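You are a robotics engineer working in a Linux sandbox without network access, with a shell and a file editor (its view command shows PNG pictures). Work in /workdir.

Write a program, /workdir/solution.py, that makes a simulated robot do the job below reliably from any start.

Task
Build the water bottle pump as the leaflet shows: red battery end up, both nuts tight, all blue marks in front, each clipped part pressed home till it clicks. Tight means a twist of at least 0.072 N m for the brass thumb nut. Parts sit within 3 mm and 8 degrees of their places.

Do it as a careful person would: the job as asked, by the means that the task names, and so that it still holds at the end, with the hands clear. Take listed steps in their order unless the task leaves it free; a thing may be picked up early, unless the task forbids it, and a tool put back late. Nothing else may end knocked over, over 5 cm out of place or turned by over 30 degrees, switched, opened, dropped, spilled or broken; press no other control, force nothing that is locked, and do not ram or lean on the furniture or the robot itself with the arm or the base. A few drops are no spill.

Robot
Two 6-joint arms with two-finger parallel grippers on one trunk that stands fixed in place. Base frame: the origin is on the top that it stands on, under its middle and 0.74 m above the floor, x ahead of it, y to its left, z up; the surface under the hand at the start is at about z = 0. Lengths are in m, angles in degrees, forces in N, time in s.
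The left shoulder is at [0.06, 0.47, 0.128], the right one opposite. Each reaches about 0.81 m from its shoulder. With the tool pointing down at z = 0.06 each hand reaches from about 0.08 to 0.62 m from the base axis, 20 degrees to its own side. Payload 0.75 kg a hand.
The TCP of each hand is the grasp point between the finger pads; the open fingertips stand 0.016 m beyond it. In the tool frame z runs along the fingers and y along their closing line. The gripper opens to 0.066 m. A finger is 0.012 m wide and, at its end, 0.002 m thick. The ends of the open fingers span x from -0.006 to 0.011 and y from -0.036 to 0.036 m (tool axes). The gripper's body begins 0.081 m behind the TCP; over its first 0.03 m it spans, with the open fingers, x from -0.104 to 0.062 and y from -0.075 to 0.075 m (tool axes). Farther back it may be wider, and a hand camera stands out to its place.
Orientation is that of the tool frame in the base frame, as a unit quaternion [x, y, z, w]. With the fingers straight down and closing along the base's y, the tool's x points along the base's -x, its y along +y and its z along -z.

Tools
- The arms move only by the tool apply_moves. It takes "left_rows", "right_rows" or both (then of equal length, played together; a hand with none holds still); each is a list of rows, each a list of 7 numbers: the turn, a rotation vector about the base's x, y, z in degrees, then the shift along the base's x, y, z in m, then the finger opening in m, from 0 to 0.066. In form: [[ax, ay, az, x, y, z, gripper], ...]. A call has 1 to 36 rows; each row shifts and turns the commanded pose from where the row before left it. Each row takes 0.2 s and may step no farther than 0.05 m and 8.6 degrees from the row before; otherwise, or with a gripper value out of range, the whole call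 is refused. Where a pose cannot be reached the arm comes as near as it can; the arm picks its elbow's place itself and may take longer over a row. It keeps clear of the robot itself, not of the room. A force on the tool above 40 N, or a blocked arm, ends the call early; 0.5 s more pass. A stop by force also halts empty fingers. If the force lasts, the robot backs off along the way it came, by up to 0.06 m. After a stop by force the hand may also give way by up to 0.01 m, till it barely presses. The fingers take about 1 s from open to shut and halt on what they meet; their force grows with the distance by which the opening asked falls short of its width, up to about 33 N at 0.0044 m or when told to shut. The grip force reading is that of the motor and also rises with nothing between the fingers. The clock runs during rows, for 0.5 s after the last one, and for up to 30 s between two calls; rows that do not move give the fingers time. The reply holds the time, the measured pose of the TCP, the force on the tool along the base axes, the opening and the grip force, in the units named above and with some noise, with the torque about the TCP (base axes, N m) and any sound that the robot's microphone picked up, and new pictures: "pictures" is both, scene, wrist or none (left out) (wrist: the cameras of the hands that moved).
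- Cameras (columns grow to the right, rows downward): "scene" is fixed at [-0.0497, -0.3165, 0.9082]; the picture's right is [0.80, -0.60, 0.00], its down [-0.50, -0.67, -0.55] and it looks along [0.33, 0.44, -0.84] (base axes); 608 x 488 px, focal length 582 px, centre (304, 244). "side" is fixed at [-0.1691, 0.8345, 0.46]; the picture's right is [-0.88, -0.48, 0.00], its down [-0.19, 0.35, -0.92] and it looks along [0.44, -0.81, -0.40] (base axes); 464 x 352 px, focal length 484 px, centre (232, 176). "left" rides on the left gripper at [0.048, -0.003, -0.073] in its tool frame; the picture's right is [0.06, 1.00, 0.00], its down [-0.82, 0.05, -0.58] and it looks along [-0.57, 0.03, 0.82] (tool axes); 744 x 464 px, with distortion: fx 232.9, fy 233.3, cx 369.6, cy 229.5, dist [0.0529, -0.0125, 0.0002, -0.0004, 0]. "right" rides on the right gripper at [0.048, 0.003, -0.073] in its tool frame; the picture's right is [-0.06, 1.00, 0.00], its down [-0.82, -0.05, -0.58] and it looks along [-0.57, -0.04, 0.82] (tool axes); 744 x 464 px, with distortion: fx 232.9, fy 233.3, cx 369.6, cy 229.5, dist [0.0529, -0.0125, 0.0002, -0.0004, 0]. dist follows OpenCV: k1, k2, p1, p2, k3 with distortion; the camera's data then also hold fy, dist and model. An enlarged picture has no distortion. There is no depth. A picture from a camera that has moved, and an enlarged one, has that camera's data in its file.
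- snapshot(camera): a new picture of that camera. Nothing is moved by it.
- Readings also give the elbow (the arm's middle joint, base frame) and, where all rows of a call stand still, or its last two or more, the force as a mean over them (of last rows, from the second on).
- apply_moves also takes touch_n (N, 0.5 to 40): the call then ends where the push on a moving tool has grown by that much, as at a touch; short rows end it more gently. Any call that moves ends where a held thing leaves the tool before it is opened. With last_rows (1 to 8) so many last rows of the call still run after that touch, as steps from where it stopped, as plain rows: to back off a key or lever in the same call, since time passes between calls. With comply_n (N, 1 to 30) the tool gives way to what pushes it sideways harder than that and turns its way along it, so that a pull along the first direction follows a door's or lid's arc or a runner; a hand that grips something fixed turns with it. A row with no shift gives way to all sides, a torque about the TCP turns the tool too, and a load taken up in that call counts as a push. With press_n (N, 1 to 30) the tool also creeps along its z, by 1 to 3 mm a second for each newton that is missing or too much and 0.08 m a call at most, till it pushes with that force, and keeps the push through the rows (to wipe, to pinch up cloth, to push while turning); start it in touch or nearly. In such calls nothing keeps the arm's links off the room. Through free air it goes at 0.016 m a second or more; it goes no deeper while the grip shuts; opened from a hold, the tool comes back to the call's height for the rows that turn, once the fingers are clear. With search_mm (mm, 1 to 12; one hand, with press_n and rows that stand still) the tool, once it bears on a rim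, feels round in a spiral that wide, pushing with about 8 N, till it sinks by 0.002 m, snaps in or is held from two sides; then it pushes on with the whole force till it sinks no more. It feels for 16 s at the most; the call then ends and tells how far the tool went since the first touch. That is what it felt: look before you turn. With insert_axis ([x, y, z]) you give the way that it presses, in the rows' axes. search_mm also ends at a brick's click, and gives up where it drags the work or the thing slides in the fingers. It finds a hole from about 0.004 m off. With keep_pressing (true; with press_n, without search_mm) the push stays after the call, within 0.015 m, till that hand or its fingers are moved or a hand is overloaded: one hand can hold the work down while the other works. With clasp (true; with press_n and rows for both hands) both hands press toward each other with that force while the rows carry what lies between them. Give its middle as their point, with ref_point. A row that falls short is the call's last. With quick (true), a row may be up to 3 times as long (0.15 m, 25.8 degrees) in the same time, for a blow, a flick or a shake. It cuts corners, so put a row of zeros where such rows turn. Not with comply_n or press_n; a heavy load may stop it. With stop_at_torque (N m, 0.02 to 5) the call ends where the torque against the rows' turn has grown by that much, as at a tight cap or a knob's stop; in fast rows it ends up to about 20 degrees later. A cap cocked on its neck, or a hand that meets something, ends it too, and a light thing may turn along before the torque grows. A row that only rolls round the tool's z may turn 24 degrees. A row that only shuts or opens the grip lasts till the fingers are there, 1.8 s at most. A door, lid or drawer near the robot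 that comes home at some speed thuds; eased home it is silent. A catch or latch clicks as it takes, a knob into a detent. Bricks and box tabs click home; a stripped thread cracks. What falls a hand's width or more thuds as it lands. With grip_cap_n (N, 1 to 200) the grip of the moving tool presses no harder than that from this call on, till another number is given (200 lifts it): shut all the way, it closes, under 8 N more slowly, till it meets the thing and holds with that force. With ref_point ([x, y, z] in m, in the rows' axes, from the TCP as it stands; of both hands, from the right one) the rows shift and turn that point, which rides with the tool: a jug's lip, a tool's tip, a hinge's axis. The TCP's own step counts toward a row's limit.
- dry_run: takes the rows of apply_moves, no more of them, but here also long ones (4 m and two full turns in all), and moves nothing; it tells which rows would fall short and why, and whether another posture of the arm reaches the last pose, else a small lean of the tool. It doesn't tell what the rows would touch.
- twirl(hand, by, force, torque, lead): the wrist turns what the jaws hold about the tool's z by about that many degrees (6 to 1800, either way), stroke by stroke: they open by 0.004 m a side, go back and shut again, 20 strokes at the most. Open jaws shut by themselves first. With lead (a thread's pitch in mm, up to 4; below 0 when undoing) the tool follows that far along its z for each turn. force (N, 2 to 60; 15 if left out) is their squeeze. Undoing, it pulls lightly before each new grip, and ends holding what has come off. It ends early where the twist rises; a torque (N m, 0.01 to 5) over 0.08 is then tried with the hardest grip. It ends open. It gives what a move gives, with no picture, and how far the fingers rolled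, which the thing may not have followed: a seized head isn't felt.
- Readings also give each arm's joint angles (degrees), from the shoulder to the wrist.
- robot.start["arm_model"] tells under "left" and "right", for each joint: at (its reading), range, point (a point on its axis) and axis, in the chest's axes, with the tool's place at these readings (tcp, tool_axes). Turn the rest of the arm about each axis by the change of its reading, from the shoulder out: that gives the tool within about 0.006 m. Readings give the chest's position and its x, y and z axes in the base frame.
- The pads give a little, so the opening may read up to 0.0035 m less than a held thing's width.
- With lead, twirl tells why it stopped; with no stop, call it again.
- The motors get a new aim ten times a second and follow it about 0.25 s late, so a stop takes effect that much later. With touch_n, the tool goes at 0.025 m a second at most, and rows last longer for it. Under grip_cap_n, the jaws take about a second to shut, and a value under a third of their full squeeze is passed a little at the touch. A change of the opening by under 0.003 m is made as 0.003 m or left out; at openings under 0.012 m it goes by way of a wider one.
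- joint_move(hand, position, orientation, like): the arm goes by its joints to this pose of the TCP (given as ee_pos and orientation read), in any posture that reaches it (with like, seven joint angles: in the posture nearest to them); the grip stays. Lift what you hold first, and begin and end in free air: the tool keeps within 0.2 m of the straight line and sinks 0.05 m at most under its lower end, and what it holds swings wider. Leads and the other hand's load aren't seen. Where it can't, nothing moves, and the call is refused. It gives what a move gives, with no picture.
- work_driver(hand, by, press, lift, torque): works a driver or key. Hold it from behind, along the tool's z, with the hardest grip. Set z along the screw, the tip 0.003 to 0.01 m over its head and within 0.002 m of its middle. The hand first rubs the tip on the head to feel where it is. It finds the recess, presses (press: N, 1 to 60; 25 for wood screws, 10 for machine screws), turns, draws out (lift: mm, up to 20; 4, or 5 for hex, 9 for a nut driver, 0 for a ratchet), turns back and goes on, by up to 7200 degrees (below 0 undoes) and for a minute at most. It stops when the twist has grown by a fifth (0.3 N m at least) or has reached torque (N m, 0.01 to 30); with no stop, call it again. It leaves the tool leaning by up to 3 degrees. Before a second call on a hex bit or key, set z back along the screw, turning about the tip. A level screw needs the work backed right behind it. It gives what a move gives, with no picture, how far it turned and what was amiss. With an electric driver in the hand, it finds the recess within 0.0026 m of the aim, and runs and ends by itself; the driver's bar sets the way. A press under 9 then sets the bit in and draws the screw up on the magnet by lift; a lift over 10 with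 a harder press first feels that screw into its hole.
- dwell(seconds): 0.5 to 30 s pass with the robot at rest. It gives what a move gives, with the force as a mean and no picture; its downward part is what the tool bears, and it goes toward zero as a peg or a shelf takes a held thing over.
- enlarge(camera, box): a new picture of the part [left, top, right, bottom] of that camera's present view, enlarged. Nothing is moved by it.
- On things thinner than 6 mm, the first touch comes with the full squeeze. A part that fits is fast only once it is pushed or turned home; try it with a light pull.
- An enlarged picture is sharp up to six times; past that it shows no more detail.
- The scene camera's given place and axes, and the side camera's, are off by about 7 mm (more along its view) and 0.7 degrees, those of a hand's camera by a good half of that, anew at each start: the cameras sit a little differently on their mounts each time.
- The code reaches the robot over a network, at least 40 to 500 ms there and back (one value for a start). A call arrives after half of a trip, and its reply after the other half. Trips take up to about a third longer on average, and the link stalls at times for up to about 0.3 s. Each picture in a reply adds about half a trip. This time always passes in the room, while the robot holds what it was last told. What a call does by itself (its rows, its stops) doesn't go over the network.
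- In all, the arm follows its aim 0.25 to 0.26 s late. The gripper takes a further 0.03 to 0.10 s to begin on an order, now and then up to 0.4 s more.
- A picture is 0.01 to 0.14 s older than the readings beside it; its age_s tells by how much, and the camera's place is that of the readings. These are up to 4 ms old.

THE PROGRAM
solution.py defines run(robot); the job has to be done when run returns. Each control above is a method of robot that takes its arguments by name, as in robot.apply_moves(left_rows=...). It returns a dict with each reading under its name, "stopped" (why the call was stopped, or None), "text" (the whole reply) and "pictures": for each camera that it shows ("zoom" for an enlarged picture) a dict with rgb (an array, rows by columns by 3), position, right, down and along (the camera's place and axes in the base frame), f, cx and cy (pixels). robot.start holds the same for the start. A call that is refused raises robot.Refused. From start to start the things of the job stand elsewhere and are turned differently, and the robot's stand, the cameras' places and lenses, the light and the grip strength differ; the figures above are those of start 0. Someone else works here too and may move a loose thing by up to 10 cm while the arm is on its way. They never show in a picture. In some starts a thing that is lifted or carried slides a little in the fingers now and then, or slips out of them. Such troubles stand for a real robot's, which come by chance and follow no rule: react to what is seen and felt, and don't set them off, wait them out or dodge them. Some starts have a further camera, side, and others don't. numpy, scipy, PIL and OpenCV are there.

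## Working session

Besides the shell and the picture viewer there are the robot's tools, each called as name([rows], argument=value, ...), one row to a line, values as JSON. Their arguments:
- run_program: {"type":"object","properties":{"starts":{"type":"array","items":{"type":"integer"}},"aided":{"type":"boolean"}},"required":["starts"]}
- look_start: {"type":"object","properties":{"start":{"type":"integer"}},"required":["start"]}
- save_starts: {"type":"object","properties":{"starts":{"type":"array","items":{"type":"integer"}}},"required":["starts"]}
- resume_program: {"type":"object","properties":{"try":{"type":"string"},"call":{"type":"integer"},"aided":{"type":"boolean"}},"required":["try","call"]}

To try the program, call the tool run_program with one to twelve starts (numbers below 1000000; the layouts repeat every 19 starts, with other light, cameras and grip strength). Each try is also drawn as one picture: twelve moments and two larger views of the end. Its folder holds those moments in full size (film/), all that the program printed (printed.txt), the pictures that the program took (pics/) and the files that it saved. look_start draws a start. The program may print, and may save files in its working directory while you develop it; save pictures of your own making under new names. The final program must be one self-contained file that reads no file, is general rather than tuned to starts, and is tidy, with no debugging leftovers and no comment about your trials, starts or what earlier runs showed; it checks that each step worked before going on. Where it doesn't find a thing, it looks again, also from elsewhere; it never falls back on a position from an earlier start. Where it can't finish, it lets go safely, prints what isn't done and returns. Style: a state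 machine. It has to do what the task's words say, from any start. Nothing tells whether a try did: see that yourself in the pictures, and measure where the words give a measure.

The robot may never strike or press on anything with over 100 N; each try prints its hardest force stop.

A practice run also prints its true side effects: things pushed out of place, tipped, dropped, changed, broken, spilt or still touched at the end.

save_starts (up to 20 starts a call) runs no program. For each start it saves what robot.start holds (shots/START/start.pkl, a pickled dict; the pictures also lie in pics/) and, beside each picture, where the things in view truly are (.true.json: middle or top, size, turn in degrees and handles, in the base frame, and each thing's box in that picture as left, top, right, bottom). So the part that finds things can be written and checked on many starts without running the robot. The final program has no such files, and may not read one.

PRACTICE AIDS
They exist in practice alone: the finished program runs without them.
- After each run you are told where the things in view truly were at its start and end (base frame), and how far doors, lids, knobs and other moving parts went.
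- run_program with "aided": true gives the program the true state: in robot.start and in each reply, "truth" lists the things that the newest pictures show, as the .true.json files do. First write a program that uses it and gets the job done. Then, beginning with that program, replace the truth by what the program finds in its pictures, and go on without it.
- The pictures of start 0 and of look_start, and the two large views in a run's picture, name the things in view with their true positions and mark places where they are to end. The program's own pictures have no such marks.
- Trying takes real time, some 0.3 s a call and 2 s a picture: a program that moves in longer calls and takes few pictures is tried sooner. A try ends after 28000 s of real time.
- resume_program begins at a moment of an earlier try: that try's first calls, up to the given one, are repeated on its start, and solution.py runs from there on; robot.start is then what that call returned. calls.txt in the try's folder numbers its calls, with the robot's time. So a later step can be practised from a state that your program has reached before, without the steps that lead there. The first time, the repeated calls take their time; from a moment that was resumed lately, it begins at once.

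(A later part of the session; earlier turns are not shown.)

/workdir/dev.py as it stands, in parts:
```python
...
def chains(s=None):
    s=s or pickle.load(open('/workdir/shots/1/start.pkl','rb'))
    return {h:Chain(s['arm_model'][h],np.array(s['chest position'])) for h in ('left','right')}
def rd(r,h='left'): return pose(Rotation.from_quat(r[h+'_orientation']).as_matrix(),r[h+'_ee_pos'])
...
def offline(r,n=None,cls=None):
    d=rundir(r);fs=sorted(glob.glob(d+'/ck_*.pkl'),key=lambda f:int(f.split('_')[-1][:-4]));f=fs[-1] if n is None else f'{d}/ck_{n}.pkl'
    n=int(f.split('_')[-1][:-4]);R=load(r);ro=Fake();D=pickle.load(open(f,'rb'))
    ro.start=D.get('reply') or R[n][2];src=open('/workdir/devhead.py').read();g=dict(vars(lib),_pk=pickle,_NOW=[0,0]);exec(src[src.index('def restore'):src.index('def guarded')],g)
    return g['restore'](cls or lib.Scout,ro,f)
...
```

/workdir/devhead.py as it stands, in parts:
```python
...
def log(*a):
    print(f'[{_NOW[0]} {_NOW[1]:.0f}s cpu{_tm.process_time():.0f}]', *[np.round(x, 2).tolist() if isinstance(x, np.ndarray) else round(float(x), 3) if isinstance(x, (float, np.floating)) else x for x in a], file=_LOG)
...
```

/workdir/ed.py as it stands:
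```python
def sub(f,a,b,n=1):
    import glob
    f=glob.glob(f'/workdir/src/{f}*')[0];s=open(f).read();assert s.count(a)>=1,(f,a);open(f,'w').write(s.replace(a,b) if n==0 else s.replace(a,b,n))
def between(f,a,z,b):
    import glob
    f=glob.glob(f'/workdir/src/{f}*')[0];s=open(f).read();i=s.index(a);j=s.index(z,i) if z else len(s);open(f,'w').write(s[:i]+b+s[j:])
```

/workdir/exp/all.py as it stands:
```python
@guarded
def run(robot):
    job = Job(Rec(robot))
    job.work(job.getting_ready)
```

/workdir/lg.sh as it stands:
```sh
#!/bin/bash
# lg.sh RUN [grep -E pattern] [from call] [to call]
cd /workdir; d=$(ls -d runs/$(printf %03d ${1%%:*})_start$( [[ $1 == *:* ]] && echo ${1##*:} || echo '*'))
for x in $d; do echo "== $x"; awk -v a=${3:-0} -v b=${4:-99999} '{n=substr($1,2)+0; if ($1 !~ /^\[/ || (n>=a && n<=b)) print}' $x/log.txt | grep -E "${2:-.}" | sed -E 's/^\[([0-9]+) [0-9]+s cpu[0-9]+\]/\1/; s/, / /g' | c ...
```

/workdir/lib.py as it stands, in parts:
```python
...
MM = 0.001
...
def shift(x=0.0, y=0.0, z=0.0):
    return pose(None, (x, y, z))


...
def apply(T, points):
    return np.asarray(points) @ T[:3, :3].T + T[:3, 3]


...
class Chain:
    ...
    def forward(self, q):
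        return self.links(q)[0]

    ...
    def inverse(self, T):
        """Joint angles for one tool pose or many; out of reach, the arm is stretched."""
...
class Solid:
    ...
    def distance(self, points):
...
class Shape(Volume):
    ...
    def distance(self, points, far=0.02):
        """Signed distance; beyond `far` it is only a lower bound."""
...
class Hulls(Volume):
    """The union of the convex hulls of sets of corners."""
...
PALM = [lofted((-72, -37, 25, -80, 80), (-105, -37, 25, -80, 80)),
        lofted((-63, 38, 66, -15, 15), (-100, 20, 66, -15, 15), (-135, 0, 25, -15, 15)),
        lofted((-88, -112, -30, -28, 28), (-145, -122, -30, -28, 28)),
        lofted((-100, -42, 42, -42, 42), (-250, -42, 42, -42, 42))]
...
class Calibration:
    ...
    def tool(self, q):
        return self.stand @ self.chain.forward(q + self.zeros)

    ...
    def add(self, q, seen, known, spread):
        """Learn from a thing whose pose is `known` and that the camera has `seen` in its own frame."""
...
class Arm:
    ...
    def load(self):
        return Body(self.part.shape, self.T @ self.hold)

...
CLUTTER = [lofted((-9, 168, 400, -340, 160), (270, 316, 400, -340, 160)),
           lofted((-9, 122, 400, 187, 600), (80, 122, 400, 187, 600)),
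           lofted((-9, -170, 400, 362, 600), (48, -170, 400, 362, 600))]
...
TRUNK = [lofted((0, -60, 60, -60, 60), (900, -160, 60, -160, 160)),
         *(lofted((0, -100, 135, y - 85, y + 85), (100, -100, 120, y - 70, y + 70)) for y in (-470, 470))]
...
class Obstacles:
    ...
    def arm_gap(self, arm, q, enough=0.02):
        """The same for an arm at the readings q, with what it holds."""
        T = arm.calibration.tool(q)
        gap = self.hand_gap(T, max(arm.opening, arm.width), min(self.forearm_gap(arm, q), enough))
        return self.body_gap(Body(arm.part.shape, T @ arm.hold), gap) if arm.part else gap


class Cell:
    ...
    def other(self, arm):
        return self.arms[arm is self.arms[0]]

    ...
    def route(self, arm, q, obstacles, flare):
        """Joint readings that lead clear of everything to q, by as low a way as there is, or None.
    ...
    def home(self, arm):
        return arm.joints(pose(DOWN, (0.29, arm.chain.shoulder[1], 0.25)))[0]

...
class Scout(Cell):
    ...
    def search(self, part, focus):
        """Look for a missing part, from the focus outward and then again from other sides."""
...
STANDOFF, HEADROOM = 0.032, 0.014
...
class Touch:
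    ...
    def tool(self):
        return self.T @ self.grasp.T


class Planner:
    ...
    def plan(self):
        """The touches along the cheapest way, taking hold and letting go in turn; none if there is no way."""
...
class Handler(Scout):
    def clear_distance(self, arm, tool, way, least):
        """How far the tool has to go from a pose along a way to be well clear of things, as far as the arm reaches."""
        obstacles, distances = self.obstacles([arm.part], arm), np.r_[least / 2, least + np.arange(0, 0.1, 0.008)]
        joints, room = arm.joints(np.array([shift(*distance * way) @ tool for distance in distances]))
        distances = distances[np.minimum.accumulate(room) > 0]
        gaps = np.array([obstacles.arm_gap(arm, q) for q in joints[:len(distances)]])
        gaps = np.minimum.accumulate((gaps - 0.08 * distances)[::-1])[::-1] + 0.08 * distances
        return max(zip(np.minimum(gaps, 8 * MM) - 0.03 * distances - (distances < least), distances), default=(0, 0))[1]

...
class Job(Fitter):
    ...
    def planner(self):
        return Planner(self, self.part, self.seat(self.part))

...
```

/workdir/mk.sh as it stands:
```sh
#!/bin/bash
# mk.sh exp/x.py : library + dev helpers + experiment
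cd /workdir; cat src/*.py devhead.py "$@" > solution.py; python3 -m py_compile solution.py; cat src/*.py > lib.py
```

```bash
cd /workdir && export OMP_NUM_THREADS=1 OPENBLAS_NUM_THREADS=1 && grep -n "def offline" -A22 dev.py && cat > t31.py <<'EOF'
from dev import *
import lib
Z=Hulls(*TRUNK);P=Hulls(*PALM).points
out=[]
for d in sorted(glob.glob('runs/0[34]*_start*')):
    if int(d[5:8]) not in (37,40,44): continue
    R=load(d);C=chains(R[0][2])
    cks=sorted(glob.glob(d+'/ck_*.pkl'),key=lambda f:int(f.split('_')[-1][:-4]));ck=pickle.load(open(cks[-1],'rb'))
    for i,(n,kw,r) in enumerate(R):
        if n!='apply_moves' or i<60: continue
        h='left' if 'left_rows' in kw else 'right'
        cal=ck['arms'][h=='right'][1]
        q=C[h].inverse(rd(r,h));T=cal['stand']@C[h].forward(q+cal['zeros'])
        g=Z.distance(apply(T,P)).min()/MM; g0=Z.distance(apply(rd(r,h),P)).min()/MM
        bad="robot's body" in r['text']
        if bad or min(g,g0)<45: out.append((round(g0),round(g),bad,d[5:],i,h))
seen=set()
for o in sorted(out):
    k=(o[3],o[4]//12,o[2])
    if k not in seen: print(o)
    seen.add(k)
EOF
python3 t31.py
```

```text
95:def offline(r,n=None,cls=None):
96-    d=rundir(r);fs=sorted(glob.glob(d+'/ck_*.pkl'),key=lambda f:int(f.split('_')[-1][:-4]));f=fs[-1] if n is None else f'{d}/ck_{n}.pkl'
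97-    n=int(f.split('_')[-1][:-4]);R=load(r);ro=Fake();D=pickle.load(open(f,'rb'))
98-    ro.start=D.get('reply') or R[n][2];src=open('/workdir/devhead.py').read();g=dict(vars(lib),_pk=pickle,_NOW=[0,0]);exec(src[src.index('def restore'):src.index('def guarded')],g)
99-    return g['restore'](cls or lib.Scout,ro,f)
100-def truecell(s,cls=None,seed=None):
101-    from tru import things
102-    ro=Fake();ro.start=pickle.load(open('/workdir/shots/1/start.pkl','rb'));c=(cls or lib.Job)(ro);c.lay_out(trueframe(s));c.fence(CLUTTER)
103-    N={'board':'circuit'}
104-    for t in things(s):
105-        n=t['name'].split()[-1];n=N.get(n,n) if 'parts' not in t['name'] else ''
106-        p=next((p for p in c.parts if p.name==n and p.T is None),None)
107-        if p:
108-            tl=t.get('tilt',0);tl=tl if tl>60 else 0
109-            p.T=shift(*t['centre'])@turn(EZ,t['yaw']+90)@turn(EY,-tl*(-1 if n=='motor' and 'FLIP' not in os.environ else 1))@shift(*-p.shape.middle)
110-            if n=='spout':
111-                Ts=[p.T@shift(*p.shape.middle)@turn(EZ,a)@shift(*-p.shape.middle) for a in range(-25,26)]
112-                g=[c.zones.distance(apply(T,p.shape.hull)).min() for T in Ts];p.T=shift(z=max(0,-max(g)))@Ts[np.argmax(g)] if tl else p.T
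113-            if 5<t.get('tilt',0)<60: p.T[2,3]=.009
114-    for a in c.arms:
115-        if seed is not None: a.calibration.adopt(np.random.default_rng([seed,s,len(a.name)]).normal(size=18)*a.calibration.DOUBT*np.r_[np.ones(6)*.8,np.ones(6)*.4,np.zeros(6)])
116-        a.q=c.home(a)
117-    return cTraceback (most recent call last):
  File "/workdir/t31.py", line 7, in <module>
    R=load(d);C=chains(R[0][2])
  File "/workdir/dev.py", line 15, in load
    with open(d+'/rec.pkl','rb') as f:
         ~~~~^^^^^^^^^^^^^^^^^^^
FileNotFoundError: [Errno 2] No such file or directory: 'runs/037_start65/rec.pkl'
```

```bash
cd /workdir && export OMP_NUM_THREADS=1 OPENBLAS_NUM_THREADS=1 && sed -i "s/not in (37,40,44): continue/not in (37,40,44) or not os.path.exists(d+'\/rec.pkl') or not glob.glob(d+'\/ck_*'): continue/" t31.py && python3 t31.py | head -40
```

```text
(-36, -41, False, '040_start74', 257, 'left')
(-31, -20, False, '040_start79', 613, 'right')
(-28, -14, False, '044_start88', 293, 'left')
(-22, -6, False, '040_start67', 247, 'left')
(-20, -10, False, '044_start88', 719, 'right')
(-19, -19, False, '044_start95', 634, 'right')
(-19, -1, False, '037_start61', 771, 'right')
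(-18, -36, False, '040_start57', 634, 'right')
(-14, 0, False, '044_start88', 307, 'left')
(-13, -10, False, '040_start72', 630, 'left')
(-12, -2, False, '044_start92', 225, 'right')
(-9, -19, False, '040_start67', 630, 'right')
(-9, 12, False, '044_start89', 701, 'right')
(-8, -9, False, '044_start95', 636, 'right')
(-8, 9, False, '037_start61', 245, 'left')
(-7, 15, False, '037_start61', 419, 'right')
(-6, 13, False, '044_start88', 69, 'left')
(-6, 18, False, '044_start89', 183, 'right')
(-5, 0, False, '044_start86', 687, 'right')
(-5, 5, False, '040_start62', 602, 'right')
(-5, 16, False, '044_start89', 662, 'right')
(-5, 21, False, '044_start89', 679, 'right')
(-4, 9, False, '044_start95', 248, 'left')
(-4, 15, False, '037_start61', 155, 'right')
(-4, 17, False, '037_start61', 116, 'right')
(-4, 21, False, '044_start89', 422, 'right')
(-4, 21, False, '044_start89', 819, 'right')
(-3, 14, False, '037_start61', 446, 'right')
(-3, 15, False, '044_start88', 448, 'right')
(-3, 22, False, '044_start89', 269, 'right')
(-2, -20, False, '040_start57', 636, 'right')
(-2, 15, False, '044_start88', 337, 'right')
(-1, 1, False, '040_start58', 247, 'left')
(-1, 8, False, '044_start86', 267, 'left')
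(-1, 12, False, '040_start79', 117, 'right')
(-1, 16, False, '044_start88', 973, 'right')
(-1, 17, False, '044_start88', 155, 'right')
(-1, 19, False, '040_start62', 433, 'left')
(0, -4, False, '040_start57', 894, 'right')
(0, -3, False, '044_start91', 674, 'right')Traceback (most recent call last):
  File "/workdir/t31.py", line 20, in <module>
    if k not in seen: print(o)
                      ~~~~~^^^
BrokenPipeError: [Errno 32] Broken pipe
```

```bash
cd /workdir && export OMP_NUM_THREADS=1 OPENBLAS_NUM_THREADS=1 && python3 - <<'EOF'
from dev import *
P=Hulls(*PALM).points
print([z.shape for z in TRUNK])
for k,i,h in (('40:74',257,'left'),('44:88',293,'left'),('44:95',634,'right'),('44:88',719,'right')):
    R=load(k);n,kw,r=R[i]
    T=rd(r,h);W=apply(T,P)
    print(k,i,n,len(kw[h+'_rows']),T[:3,3],T[:3,2],r[h+'_joint angles'])
    for z in TRUNK:
        d=Hulls(z).distance(W);print('   ',round(d.min()/MM),W[d.argmin()]/MM,P[d.argmin()]/MM)
EOF
./lg.sh 44:95 . 630 637; ./lg.sh 44:88 . 290 295
```

```text
[(8, 3), (8, 3), (8, 3)]
40:74 257 apply_moves 18 [0.18 0.19 0.12] [ 0.61  0.37 -0.7 ] [90.0, 7.6, 0.0, 114.1, -37.9, 86.8, -44.5]
    -36 [ 24.06  51.51 266.38] [ -42.   35. -250.]
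    464 [ 38.31  64.15 135.58] [-122.   28. -145.]
    171 [109.72 240.14 185.88] [ 25. -80. -72.]
44:88 293 apply_moves 4 [0.13 0.1  0.12] [ 0.66 -0.22 -0.72] [100.9, 3.4, 0.0, 119.6, -51.0, 61.9, -68.6]
    -28 [ 26.47  52.48 184.46] [ -13.75   80.   -105.  ]
    446 [ 75.02  37.49 187.44] [ 25.  80. -72.]
    198 [ 57.74 209.89 164.84] [ -37.  -80. -105.]
44:95 634 apply_moves 18 [ 0.19 -0.02  0.21] [ 0.38  0.22 -0.9 ] [82.5, 10.1, 0.0, 84.6, -21.8, 70.1, 61.6]
    -19 [ 41.45 -52.49 416.11] [  42.   42. -250.]
    301 [ 164.18 -123.85  289.45] [  25.  -80. -105.]
    374 [157.    50.72 292.16] [-37.  80. -72.]
44:88 719 apply_moves 10 [ 0.2  -0.03  0.21] [ 0.46  0.2  -0.87] [82.4, 9.8, 0.0, 86.2, -27.0, 69.6, -116.9]
    -20 [ 40.08 -53.22 404.  ] [ -42.  -42. -250.]
    292 [ 162.31 -132.46  282.71] [ -37.   80. -105.]
    381 [157.23  42.2  282.4 ] [ 25. -80. -72.]
== runs/044_start95
632 inspect shell 0.67 [0.67 0.67 0.67] [-2.12 -0.02 1.14] [0.0 0.0 1.0]
632 mark 0.0 0.312
632 mark 1.0 0.312
632 STATE taking shell 
632 plan shell 3.214 r(26,1 t30@28 x@-152 p150 c0.0 o4.5) r(30,8 t60@90 x@90 p150 c0.0 o4.5) l(30,16 t60@-90 x@-90 p30 c0.0 o4.5) l(37,7 t30@-92 x@88 p30 c0.0 o3.0)
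635   approach 120.0 [-0.29 -0.43 0.75] [0.99 -0.07 0.32] [0.8 0.1 1.5]
636   approach 104.0 [0.75 1.78 1.24] [-0.57 0.33 -0.66] [-0.6 -5.8 -2.1]
637   approach 88.0 [-0.74 0.02 0.42] [-0.07 0.0 0.03] [1.7 0.4 1.8]
== runs/044_start88
291 inspect motor 0.665 [0.66 0.67 0.66] [-0.09 -0.7 0.77] [-1.0 0.0 0.0]
291 STATE taking motor 
291 plan motor 1.82 l(23,8 t45@-20 x@-20 p45 c0.0 o7.0) l(37,6 t45@-90 x@90 p45 c0.0 o3.0)
294   approach 120.0 [-0.8 -0.64 0.87] [-0.68 0.22 -0.67] [-0.3 -0.5 2.0]
295   approach 104.0 [-0.12 -0.15 -0.1] [-0.19 0.12 0.26] [-0.9 -0.7 2.2]
```

```bash
cd /workdir && export OMP_NUM_THREADS=1 OPENBLAS_NUM_THREADS=1 && cat > t32.py <<'EOF'
from dev import *
P=Hulls(*PALM).points
out=[];st=[]
for d in sorted(glob.glob('runs/0[34]*_start*')):
    if int(d[5:8]) not in (37,40,44) or not os.path.exists(d+'/rec.pkl') or not glob.glob(d+'/ck_*'): continue
    R=load(d);C=chains(R[0][2])
    cks=sorted(glob.glob(d+'/ck_*.pkl'),key=lambda f:int(f.split('_')[-1][:-4]));ck=pickle.load(open(cks[-1],'rb'))
    Z=Hulls(*(apply(ck['cell']['frame'],z) for z in CLUTTER));S=Hulls(*TRUNK[1:])
    for i,(n,kw,r) in enumerate(R):
        if n!='apply_moves' or i<75: continue
        h='left' if 'left_rows' in kw else 'right'
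        cal=ck['arms'][h=='right'][1]
        q=C[h].inverse(rd(r,h));T=cal['stand']@C[h].forward(q+cal['zeros'])
        g=Z.distance(apply(T,P)).min()/MM
        if g<6: out.append((round(g),d[5:],i,h))
        g=S.distance(apply(T,P)).min()/MM;g0=S.distance(apply(rd(r,h),P)).min()/MM
        bad="robot's body" in r['text']
        if bad or min(g,g0)<45: st.append((round(g0),round(g),bad,d[5:],i,h))
seen=set()
for o in sorted(out):
    k=(o[1],o[2]//12)
    if k not in seen and len(seen)<15: print(o)
    seen.add(k)
print();seen=set()
for o in sorted(st):
    k=(o[3],o[4]//12,o[2])
    if k not in seen and len(seen)<32: print(o)
    seen.add(k)
EOF
python3 t32.py; grep -h -o "approach [0-9]\{3\}\.[0-9]" runs/044_*/log.txt | sort | uniq -c | sort -rn | head
```

```text
(-4, '044_start94', 635, 'left')
(-2, '044_start94', 636, 'left')
(0, '044_start87', 182, 'left')
(0, '044_start96', 671, 'left')
(0, '044_start96', 672, 'left')
(1, '044_start86', 723, 'right')
(2, '037_start82', 678, 'left')
(3, '037_start51', 216, 'left')
(3, '037_start55', 597, 'left')
(3, '040_start58', 371, 'right')
(3, '044_start89', 251, 'left')
(3, '044_start89', 252, 'left')
(4, '040_start64', 601, 'left')
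(4, '040_start70', 218, 'left')
(4, '040_start72', 712, 'left')

(-1, 8, False, '044_start86', 267, 'left')
(0, 9, False, '044_start86', 262, 'left')
(1, 7, True, '044_start86', 265, 'left')
(3, 5, False, '044_start88', 168, 'left')
(3, 9, False, '044_start86', 249, 'left')
(3, 9, True, '044_start86', 252, 'left')
(4, 6, False, '044_start88', 167, 'left')
(13, 11, False, '044_start91', 175, 'left')
(13, 12, False, '040_start59', 238, 'left')
(13, 17, False, '044_start97', 229, 'left')
(14, 12, False, '040_start59', 260, 'left')
(14, 13, False, '040_start59', 223, 'left')
(14, 13, False, '040_start59', 245, 'left')
(14, 18, False, '044_start97', 222, 'left')
(17, 10, True, '040_start59', 258, 'left')
(17, 11, True, '040_start59', 228, 'left')
(17, 11, True, '040_start59', 243, 'left')
(17, 18, True, '044_start97', 227, 'left')
(26, 13, False, '037_start82', 165, 'left')
(26, 13, True, '037_start82', 166, 'left')
(28, 35, False, '044_start89', 95, 'left')
(33, 33, False, '040_start57', 890, 'right')
(33, 35, False, '044_start93', 222, 'left')
(36, 28, False, '040_start70', 770, 'left')
(36, 37, False, '040_start74', 216, 'left')
(39, 40, False, '037_start55', 226, 'left')
(40, 43, False, '037_start82', 903, 'right')
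(41, 24, False, '040_start67', 227, 'left')
(41, 24, False, '040_start67', 228, 'left')
(42, 33, False, '037_start82', 181, 'left')
(43, 40, False, '044_start92', 174, 'left')
(43, 48, False, '037_start75', 901, 'right')
     17 approach 120.0
     16 approach 104.0
      2 approach 108.0
      1 approach 113.0
      1 approach 102.8
```

```bash
cd /workdir && export OMP_NUM_THREADS=1 OPENBLAS_NUM_THREADS=1 && python3 - <<'EOF'
from ed import *
sub('i_','''        gaps = np.array([obstacles.arm_gap(arm, q) for q in joints[:len(distances)]])
        gaps = np.minimum''','''        gaps = [obstacles.arm_gap(arm, q) for q in joints[:len(distances)]]
        while len(gaps) > 2 and gaps[-1] < min(max(gaps[1:]), 0.018) - 2 * MM:
            gaps, distances = gaps[:-1], distances[:-1]
        gaps = np.minimum''')
EOF
./mk.sh exp/all.py; cat > t33.py <<'EOF'
from dev import *
import lib,re
lib.trace=lambda *a:None;lib.describe=lambda t:'';lib.UNITS=1
def old(self, arm, tool, way, least):
    obstacles, distances = self.obstacles([arm.part], arm), np.r_[least / 2, least + np.arange(0, 0.1, 0.008)]
    joints, room = arm.joints(np.array([shift(*distance * way) @ tool for distance in distances]))
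    distances = distances[np.minimum.accumulate(room) > 0]
    g=gaps = np.array([obstacles.arm_gap(arm, q) for q in joints[:len(distances)]])
    gaps = np.minimum.accumulate((gaps - 0.08 * distances)[::-1])[::-1] + 0.08 * distances
    return max(zip(np.minimum(gaps, 8 * MM) - 0.03 * distances - (distances < least), distances), default=(0, 0))[1],g
for d in sorted(glob.glob('runs/044_*')):
    last=None
    for l in open(d+'/log.txt'):
        m=re.match(r'\[(\d+) .*STATE (\w+) (\w+)',l)
        if m: last=m
        if re.search(r'approach (1\d\d|[6-9]\d)\.',l) and last and last[2]=='taking':
            c=offline(d,int(last[1]),lib.Job);ts=c.planner().plan()
            if ts:
                t=ts[0];t.arm.opening=t.opening;o=c.other(t.arm);o.q=c.home(o)
                a,g=old(c,t.arm,t.tool,-t.tool[:3,2],STANDOFF)
                print(d[9:],last[1],last[3],round(a/MM),round(c.clear_distance(t.arm,t.tool,-t.tool[:3,2],STANDOFF)/MM),(g/MM).round().astype(int))
            last=None
EOF
python3 t33.py
```

```text
start86 298 motor 128 32 [ 9 12 15 13 12 10  8  6  4  3  1 -1 -2 -4]
start86 718 shell 128 128 [4 4 3 3 3 3 2 2 2 2 2 2 3 5]
start87 200 head 128 32 [ 7 12 10  4  4  4  4  1  3 -1  0 -2 -2 -3]
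start87 316 motor 128 32 [ 9 10  4  4  3  4  1  2 -2  0 -2 -3 -4 -4]
start87 725 shell 72 72 [ 4 12 12 12 12 12 12 12 12 12 12 12 12 12]
start88 291 motor 128 40 [  5   8   9  10  11  11   5   0  -5 -10 -11 -10 -11 -13]
start89 106 valve 72 72 [ 9  8  8  8  8  8  9 15 20 20 20 20 20 20]
start89 248 motor 104 104 [ 6  3  9  6  3  4  4  5  4  5 11 16 20 20]
start89 699 shell 128 48 [ 4  4  6 11 16 16 15 12  9  9  6  2 -1 -5]
start90 540 nut 72 72 [ 8 12 12 11 11 11 11 12 12 12 12 12 13 12]
start90 631 shell 128 32 [  9  12  15  20  20  20  20  15  11   7   3   0  -5 -11]
start90 696 shell 128 48 [  4   4   5   8   3  -2  -6  -7  -7  -7  -9  -7 -12  -9]
start90 954 key 128 128 [4 4 5 5 5 5 6 6 6 6 7 7 7 8]
start92 286 motor 128 64 [ 7 10 12 12 12 12 12 13 13 13 13 12  6  1]
start93 638 shell 96 96 [ 7  9  9 10  9  7  7  9  7 10  9 11 10 11]
start95 247 motor 128 32 [ 9 11 16 15 14 12 10  8  7  5  3  1  0 -2]
start95 632 shell 128 40 [  4   6  10  15  11   8   4   0  -3  -7 -10 -14 -17 -21]
start96 239 motor 128 32 [  9   8   5   3   1  -1  -3  -5  -7  -9 -10 -12 -14 -16]
start96 682 shell 128 32 [ 9 13 15 16 20 20 20 20 17 16 16 15 12  7]
start96 749 shell 128 48 [  4   4   5   9   4  -1  -5  -7  -8  -6 -10  -8 -11 -10]
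start97 260 motor 128 32 [ 9 12 16 15 14 15 13 13 13 10 12  8  7  7]
```

```bash
cd /workdir && export OMP_NUM_THREADS=1 OPENBLAS_NUM_THREADS=1 && cat > t34.py <<'EOF'
exec(open('t33.py').read().split('for d in sorted')[0])
import time
def routes(c,t,dist,back=False):
    arm=t.arm;q=arm.joints(shift(*-dist*t.tool[:3,2])@t.tool)[0];ob=c.obstacles(arm=arm);q0=arm.q
    if back: arm.q,q=q,c.home(arm)
    try:
        for flare in (0.03,0.012):
            if p:=c.route(arm,q,ob,flare): return flare
    finally: arm.q=q0
for d in sorted(glob.glob(f'runs/{sys.argv[1]}_*')):
    last=None
    for l in open(d+'/log.txt'):
        m=re.match(r'\[(\d+) .*STATE (\w+) (\w+)',l)
        if m: last=m
        if re.search(r'approach (1\d\d|[6-9]\d)\.',l) and last and last[2]=='taking':
            c=offline(d,int(last[1]),lib.Job);ts=c.planner().plan()
            if ts:
                t=ts[0];t.arm.opening=t.opening;o=c.other(t.arm);o.q=c.home(o)
                a,g=old(c,t.arm,t.tool,-t.tool[:3,2],STANDOFF);b=c.clear_distance(t.arm,t.tool,-t.tool[:3,2],STANDOFF)
                if a!=b: print(d[9:],last[1],last[3],round(a/MM),round(b/MM),routes(c,t,a),routes(c,t,b),routes(c,t,b,True),flush=True)
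            last=None
EOF
python3 t34.py 044 > /tmp/a.txt & python3 t34.py 040 > /tmp/b.txt; wait; cat /tmp/a.txt /tmp/b.txt
```

```text
start86 298 motor 128 32 0.03 0.03 0.03
start87 200 head 128 32 0.03 0.03 0.03
start87 316 motor 128 32 0.03 0.03 0.03
start88 291 motor 128 40 0.03 0.03 0.03
start89 699 shell 128 48 0.03 0.03 0.03
start90 631 shell 128 32 0.03 0.03 0.03
start90 696 shell 128 48 0.03 0.03 0.03
start92 286 motor 128 64 0.03 0.03 0.03
start95 247 motor 128 32 0.03 0.03 0.03
start95 632 shell 128 40 0.03 0.03 0.03
start96 239 motor 128 32 0.03 0.03 0.03
start96 682 shell 128 32 0.03 0.03 0.03
start96 749 shell 128 48 0.03 0.03 0.03
start97 260 motor 128 32 0.03 0.03 0.03
start57 234 motor 128 32 0.03 0.03 0.03
start57 631 shell 128 32 0.03 0.03 0.03
start57 893 key 128 32 0.03 0.03 0.03
start58 245 motor 128 32 0.03 0.03 0.03
start62 601 shell 128 32 0.03 0.03 0.03
start62 634 shell 128 48 0.03 0.03 0.03
start64 225 motor 128 32 0.03 0.03 0.03
start64 916 key 128 32 0.03 0.03 0.03
start67 245 motor 128 32 0.03 0.03 0.03
start72 627 lid 128 40 0.03 0.012 0.012
start72 732 spout 80 32 0.03 0.03 0.03
start74 256 motor 128 32 0.03 0.03 0.03
start79 611 shell 128 40 0.03 0.03 0.03
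```

```bash
cd /workdir && awk 'length>120 && !/^ *(trace|keep)\(/ {print FILENAME":"FNR": "$0}' src/*.py | sed 's/^src\///'; head -c 600 runs/044_start87/calls.txt; grep -n "wrap(\|from_reading" dev.py devhead.py src/*.py | head
```

```text
b_shapes.py:214:                  for k, j in enumerate(hull.neighbors[i]) if i < j and norm(hull.equations[i] - hull.equations[j]) > 1e-4]
c_parts.py:26: SHELL_TURNS = shift(*SHELL.middle) @ np.array([np.eye(4), *(turn(axis, 180) for axis in np.eye(3))]) @ shift(*-SHELL.middle)
c_parts.py:34: SPOUT = Shape(filled([(2.75, 0.1), (3.82, 1.2), (3.82, 7)], "steel"), filled([(7.33, 7), (7.33, 23.9)], "dark", step=0.6),
c_tkinds.py:21:     """Grasps of a point (mm) on an axis that the fingertips pass by each bite, pitched either way about the closing line."""
c_tkinds.py:24:             for rank, bite in enumerate(bites) for facing in facings for pitch in sorted({*pitches, *np.negative(pitches)})]
c_tkinds.py:71:     valve=Kind(VALVE, "red", (0, 25, 90, 180), (0, 90), 6.1, grasps((0, 0, 9.5), 15, (3,), UPRIGHT) + asides((6,), 15, (3,))),
c_tkinds.py:84:              grasps((0, 0, 6), 14.5, (4,), (0,), offset=0) + grasps((0, 0, 6.5), 14.5, (3, 1.5), (0, 20, 40, 50), final=False)
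c_tkinds.py:87:                grasps((0, 0, 82), 57, (7,), UPRIGHT, FLATS) + grasps((0, 0, 14), 57, (7,), (135, 150), FLATS, final=False)
c_tkinds.py:88:                + pinches((-40, 7.5, 7.4), (30, -7, 6.7), (-46, 7.9, 5.3), (38, -7.6, 4), (-54, 9.5, 3), (46, -9.8, 2.4)),
c_tkinds.py:90:     lid=Kind(LID, "dark", (0, 180), (0,), 5.9, grasps((0, 0, 12), 57, (2.5,), (0, 15, 30), FLATS), pushes(18, 34, FLATS),
c_tkinds.py:93:                grasps((0, 0, 31), 6.9, (4,), (0, 15, 30), (90,)) + grasps((0, 0, 31), 6.9, (4,), (0, 15, 30), (270,), cost=0.3)
d_vision.py:29:           "green": (ANY, (0.16, 2), (105, 160)), "sky": (ANY, (0.3, 2), (-178, -153)), "blue": (ANY, (0.33, 2), (-157, -128)),
d_vision.py:30:           "dark": ((-9, -0.4), (-1, 0.22), ANY), "white": ((-0.5, 9), (-1, 0.19), ANY), "steel": ((-1.1, 9), (-1, 0.3), ANY),
d_vision.py:43:     for value, (low, high), ease in zip((colours.mean(-1), np.abs(chroma), np.angle(chroma, True)), PAINTS[paint], (0.3, 0.08, 5)):
d_vision.py:145:     inside = (np.abs(pixels.real - width / 2) < width / 2 + border) & (np.abs(pixels.imag - height / 2) < height / 2 + border)
e_arm.py:223:                 miss = wanted - J @ (np.clip(q, aim + steer @ lead + sag - friction, aim + steer @ lead + sag + friction) - q)
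e_arm.py:254:         give = -force * (carry_twist(T[:3, :3] @ FINGERTIP) @ self.chain.jacobian(q + self.calibration.zeros))[5] / self.STIFFNESS
e_arm.py:258:         """Begin the next move by drawing the fingertips a little aside; it takes the shaking of a roll to get them there."""
e_arm.py:282:         pixels = rays * (1 + lens["dist"][0] * square + lens["dist"][1] * square ** 2) * lens["f"] + [lens["cx"], lens["cy"]]
e_arm.py:288:             picture = self.robot.enlarge(camera=self.name, box=np.r_[corner, corner + size].tolist())["pictures"]["zoom"]
e_arm.py:292:         masks = [np.vstack([ball(corner, 0.6 * MM) for corner in apply(self.T, finger)]) for finger in fingers(self.width)]
g_find.py:123:         near = [body for body in known[1:] if any(in_line(body, other.eye, middle, shape.radius) for other in (view, *seconds))]
g_find.py:197:                     if fit.score > 0.2 and not (choosy and fit.score < 0.55 and self.is_doubted(apply(fit.T, part.shape.middle))):
g_find.py:232:         screens = [other for other in self.screens(arm, [body]) if norm(other.middle - body.middle) < other.shape.radius + 0.1]
g_find.py:249:         """Measure a loose part's pose closely, anew if it is off the pictures' middle; seek it if it is not there at all."""
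g_find.py:255:                     *(recognise(views[::way], part.kind, self.frame, others, unit(middle - views[::way][0].eye)) for way in (1, -1))]
h_plan.py:20:     """What speaks against tool poses: their tilt, a lack of room for the joints, and snags that the arm has had there."""
h_plan.py:59:     Costs are kept for each station (a pose of the part), pair (an arm with a grasp) and spin (a symmetry of the part)."""
h_plan.py:68:         grounded = [holder.load.T if holder else part.T, seat, *self.rests([turn(EY, tilt) for tilt in part.kind.rests])]
h_plan.py:90:         for spot in grid[np.argsort(0.4 * stretch - np.minimum(gaps, shape.radius + 0.04) + 0.3 * np.abs(grid[:, 0] - 0.25))]:
h_plan.py:115:         holds, costs, final, pinch = map(np.array, zip(*((grasp.T, grasp.cost, grasp.final, grasp.is_pinch) for grasp in self.grasps)))
h_plan.py:128:         way = np.array([shift(z=2 * MM) @ tool, *(T for t in (0.5, 1) for T in (tool @ shift(z=-t * back), shift(z=t * up) @ tool))])
h_plan.py:138:                 cost = 2 * np.exp(-min(margin, gaps[0] + MM, *gaps[1:]) / (2 * MM)) + 0.2 * np.exp(-gaps / (5 * MM)).sum()
h_plan.py:147:         touch = Touch(*self.pairs[pair], self.stations[station] @ self.spins[spin], station == SEAT, self.in_air[station])
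h_plan.py:212:         for _, arm, tool in sorted(choices, key=lambda choice: choice[0] - choice[2][:3, 2] @ way + 0.5 * abs(choice[2][:3, 1] @ way)):
h_plan.py:220:         """The point of contact, its move and the part's pose, step by step, for a push that may pass `aside` of its middle."""
h_plan.py:242:                 drop = np.ptp([floor_height(self.cell.frame, point) for point in (self.part.middle, *ball(apply(T, shape.middle), 0.01))])
i_handle.py:78:         fits = [fit_part([own], part.shape, arm.load.T, spread_of([askew, turned, askew / 2], [moved, 0.3, moved], arm.T[:3, :3], lever),
i_handle.py:83:             seconds = [max((fit_part(views[::way], part.shape, fit.T, spread_of(1.5, 1.2), 5 * MM, screens, guesses=6) for way in (1, -1)),
i_handle.py:135:         arm.approach(shift(*move) @ start @ touch.grasp.T, unit(move), np.linspace(norm(move) / MM, 0, 2 + int(norm(move) / 0.02)))
i_handle.py:142:         self.measure_hold(giver, self.close_ups(taken.arm, giver.load, giver.load.middle, part.shape.radius + 0.012, steep=False))
j_fit.py:25:         """Find where the base has got to in its nest, by itself and the parts that are clipped to it; tell whether it is there."""
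j_fit.py:159:         """Roll on step by step till the twist beyond the wrist's own drag is surely over what is asked, for all its noise."""
j_fit.py:174:         fits = {yaw: fit_part(views, part.shape, start @ turn(EZ, yaw), spread_of(3, [1.5, 1.5, 3]), 5 * MM, screens, guesses=4)
k_job.py:162:             print(f"Not finished ({self.trouble}). Not fitted:", ", ".join(part.name for part in self.parts if not part.fitted))
1 0.2 s snapshot
2 2.0 s joint_move
3 4.5 s apply_moves
4 5.5 s joint_move
5 8.5 s apply_moves
6 8.7 s enlarge
7 9.2 s enlarge
8 14.4 s apply_moves
9 14.7 s enlarge
10 15.2 s enlarge
11 18.0 s apply_moves
12 18.2 s enlarge
13 23.6 s apply_moves
14 23.8 s enlarge
15 29.4 s apply_moves
16 29.7 s enlarge
17 33.0 s apply_moves
18 33.3 s enlarge
19 35.9 s apply_moves
20 36.1 s enlarge
21 39.3 s apply_moves
22 39.5 s enlarge
23 42.3 s apply_moves
24 42.5 s enlarge
25 46.6 s apply_moves
26 46.8 s enlarge
27 52.6 s apply_moves
28 52.9 s enlarge
29 55.8 s apply_moves
30 56.1 s enlarge
31 60.0 s apply_msrc/a_geom.py:89:def wrap(a):
src/a_geom.py:110:    def from_reading(self, angles):
```

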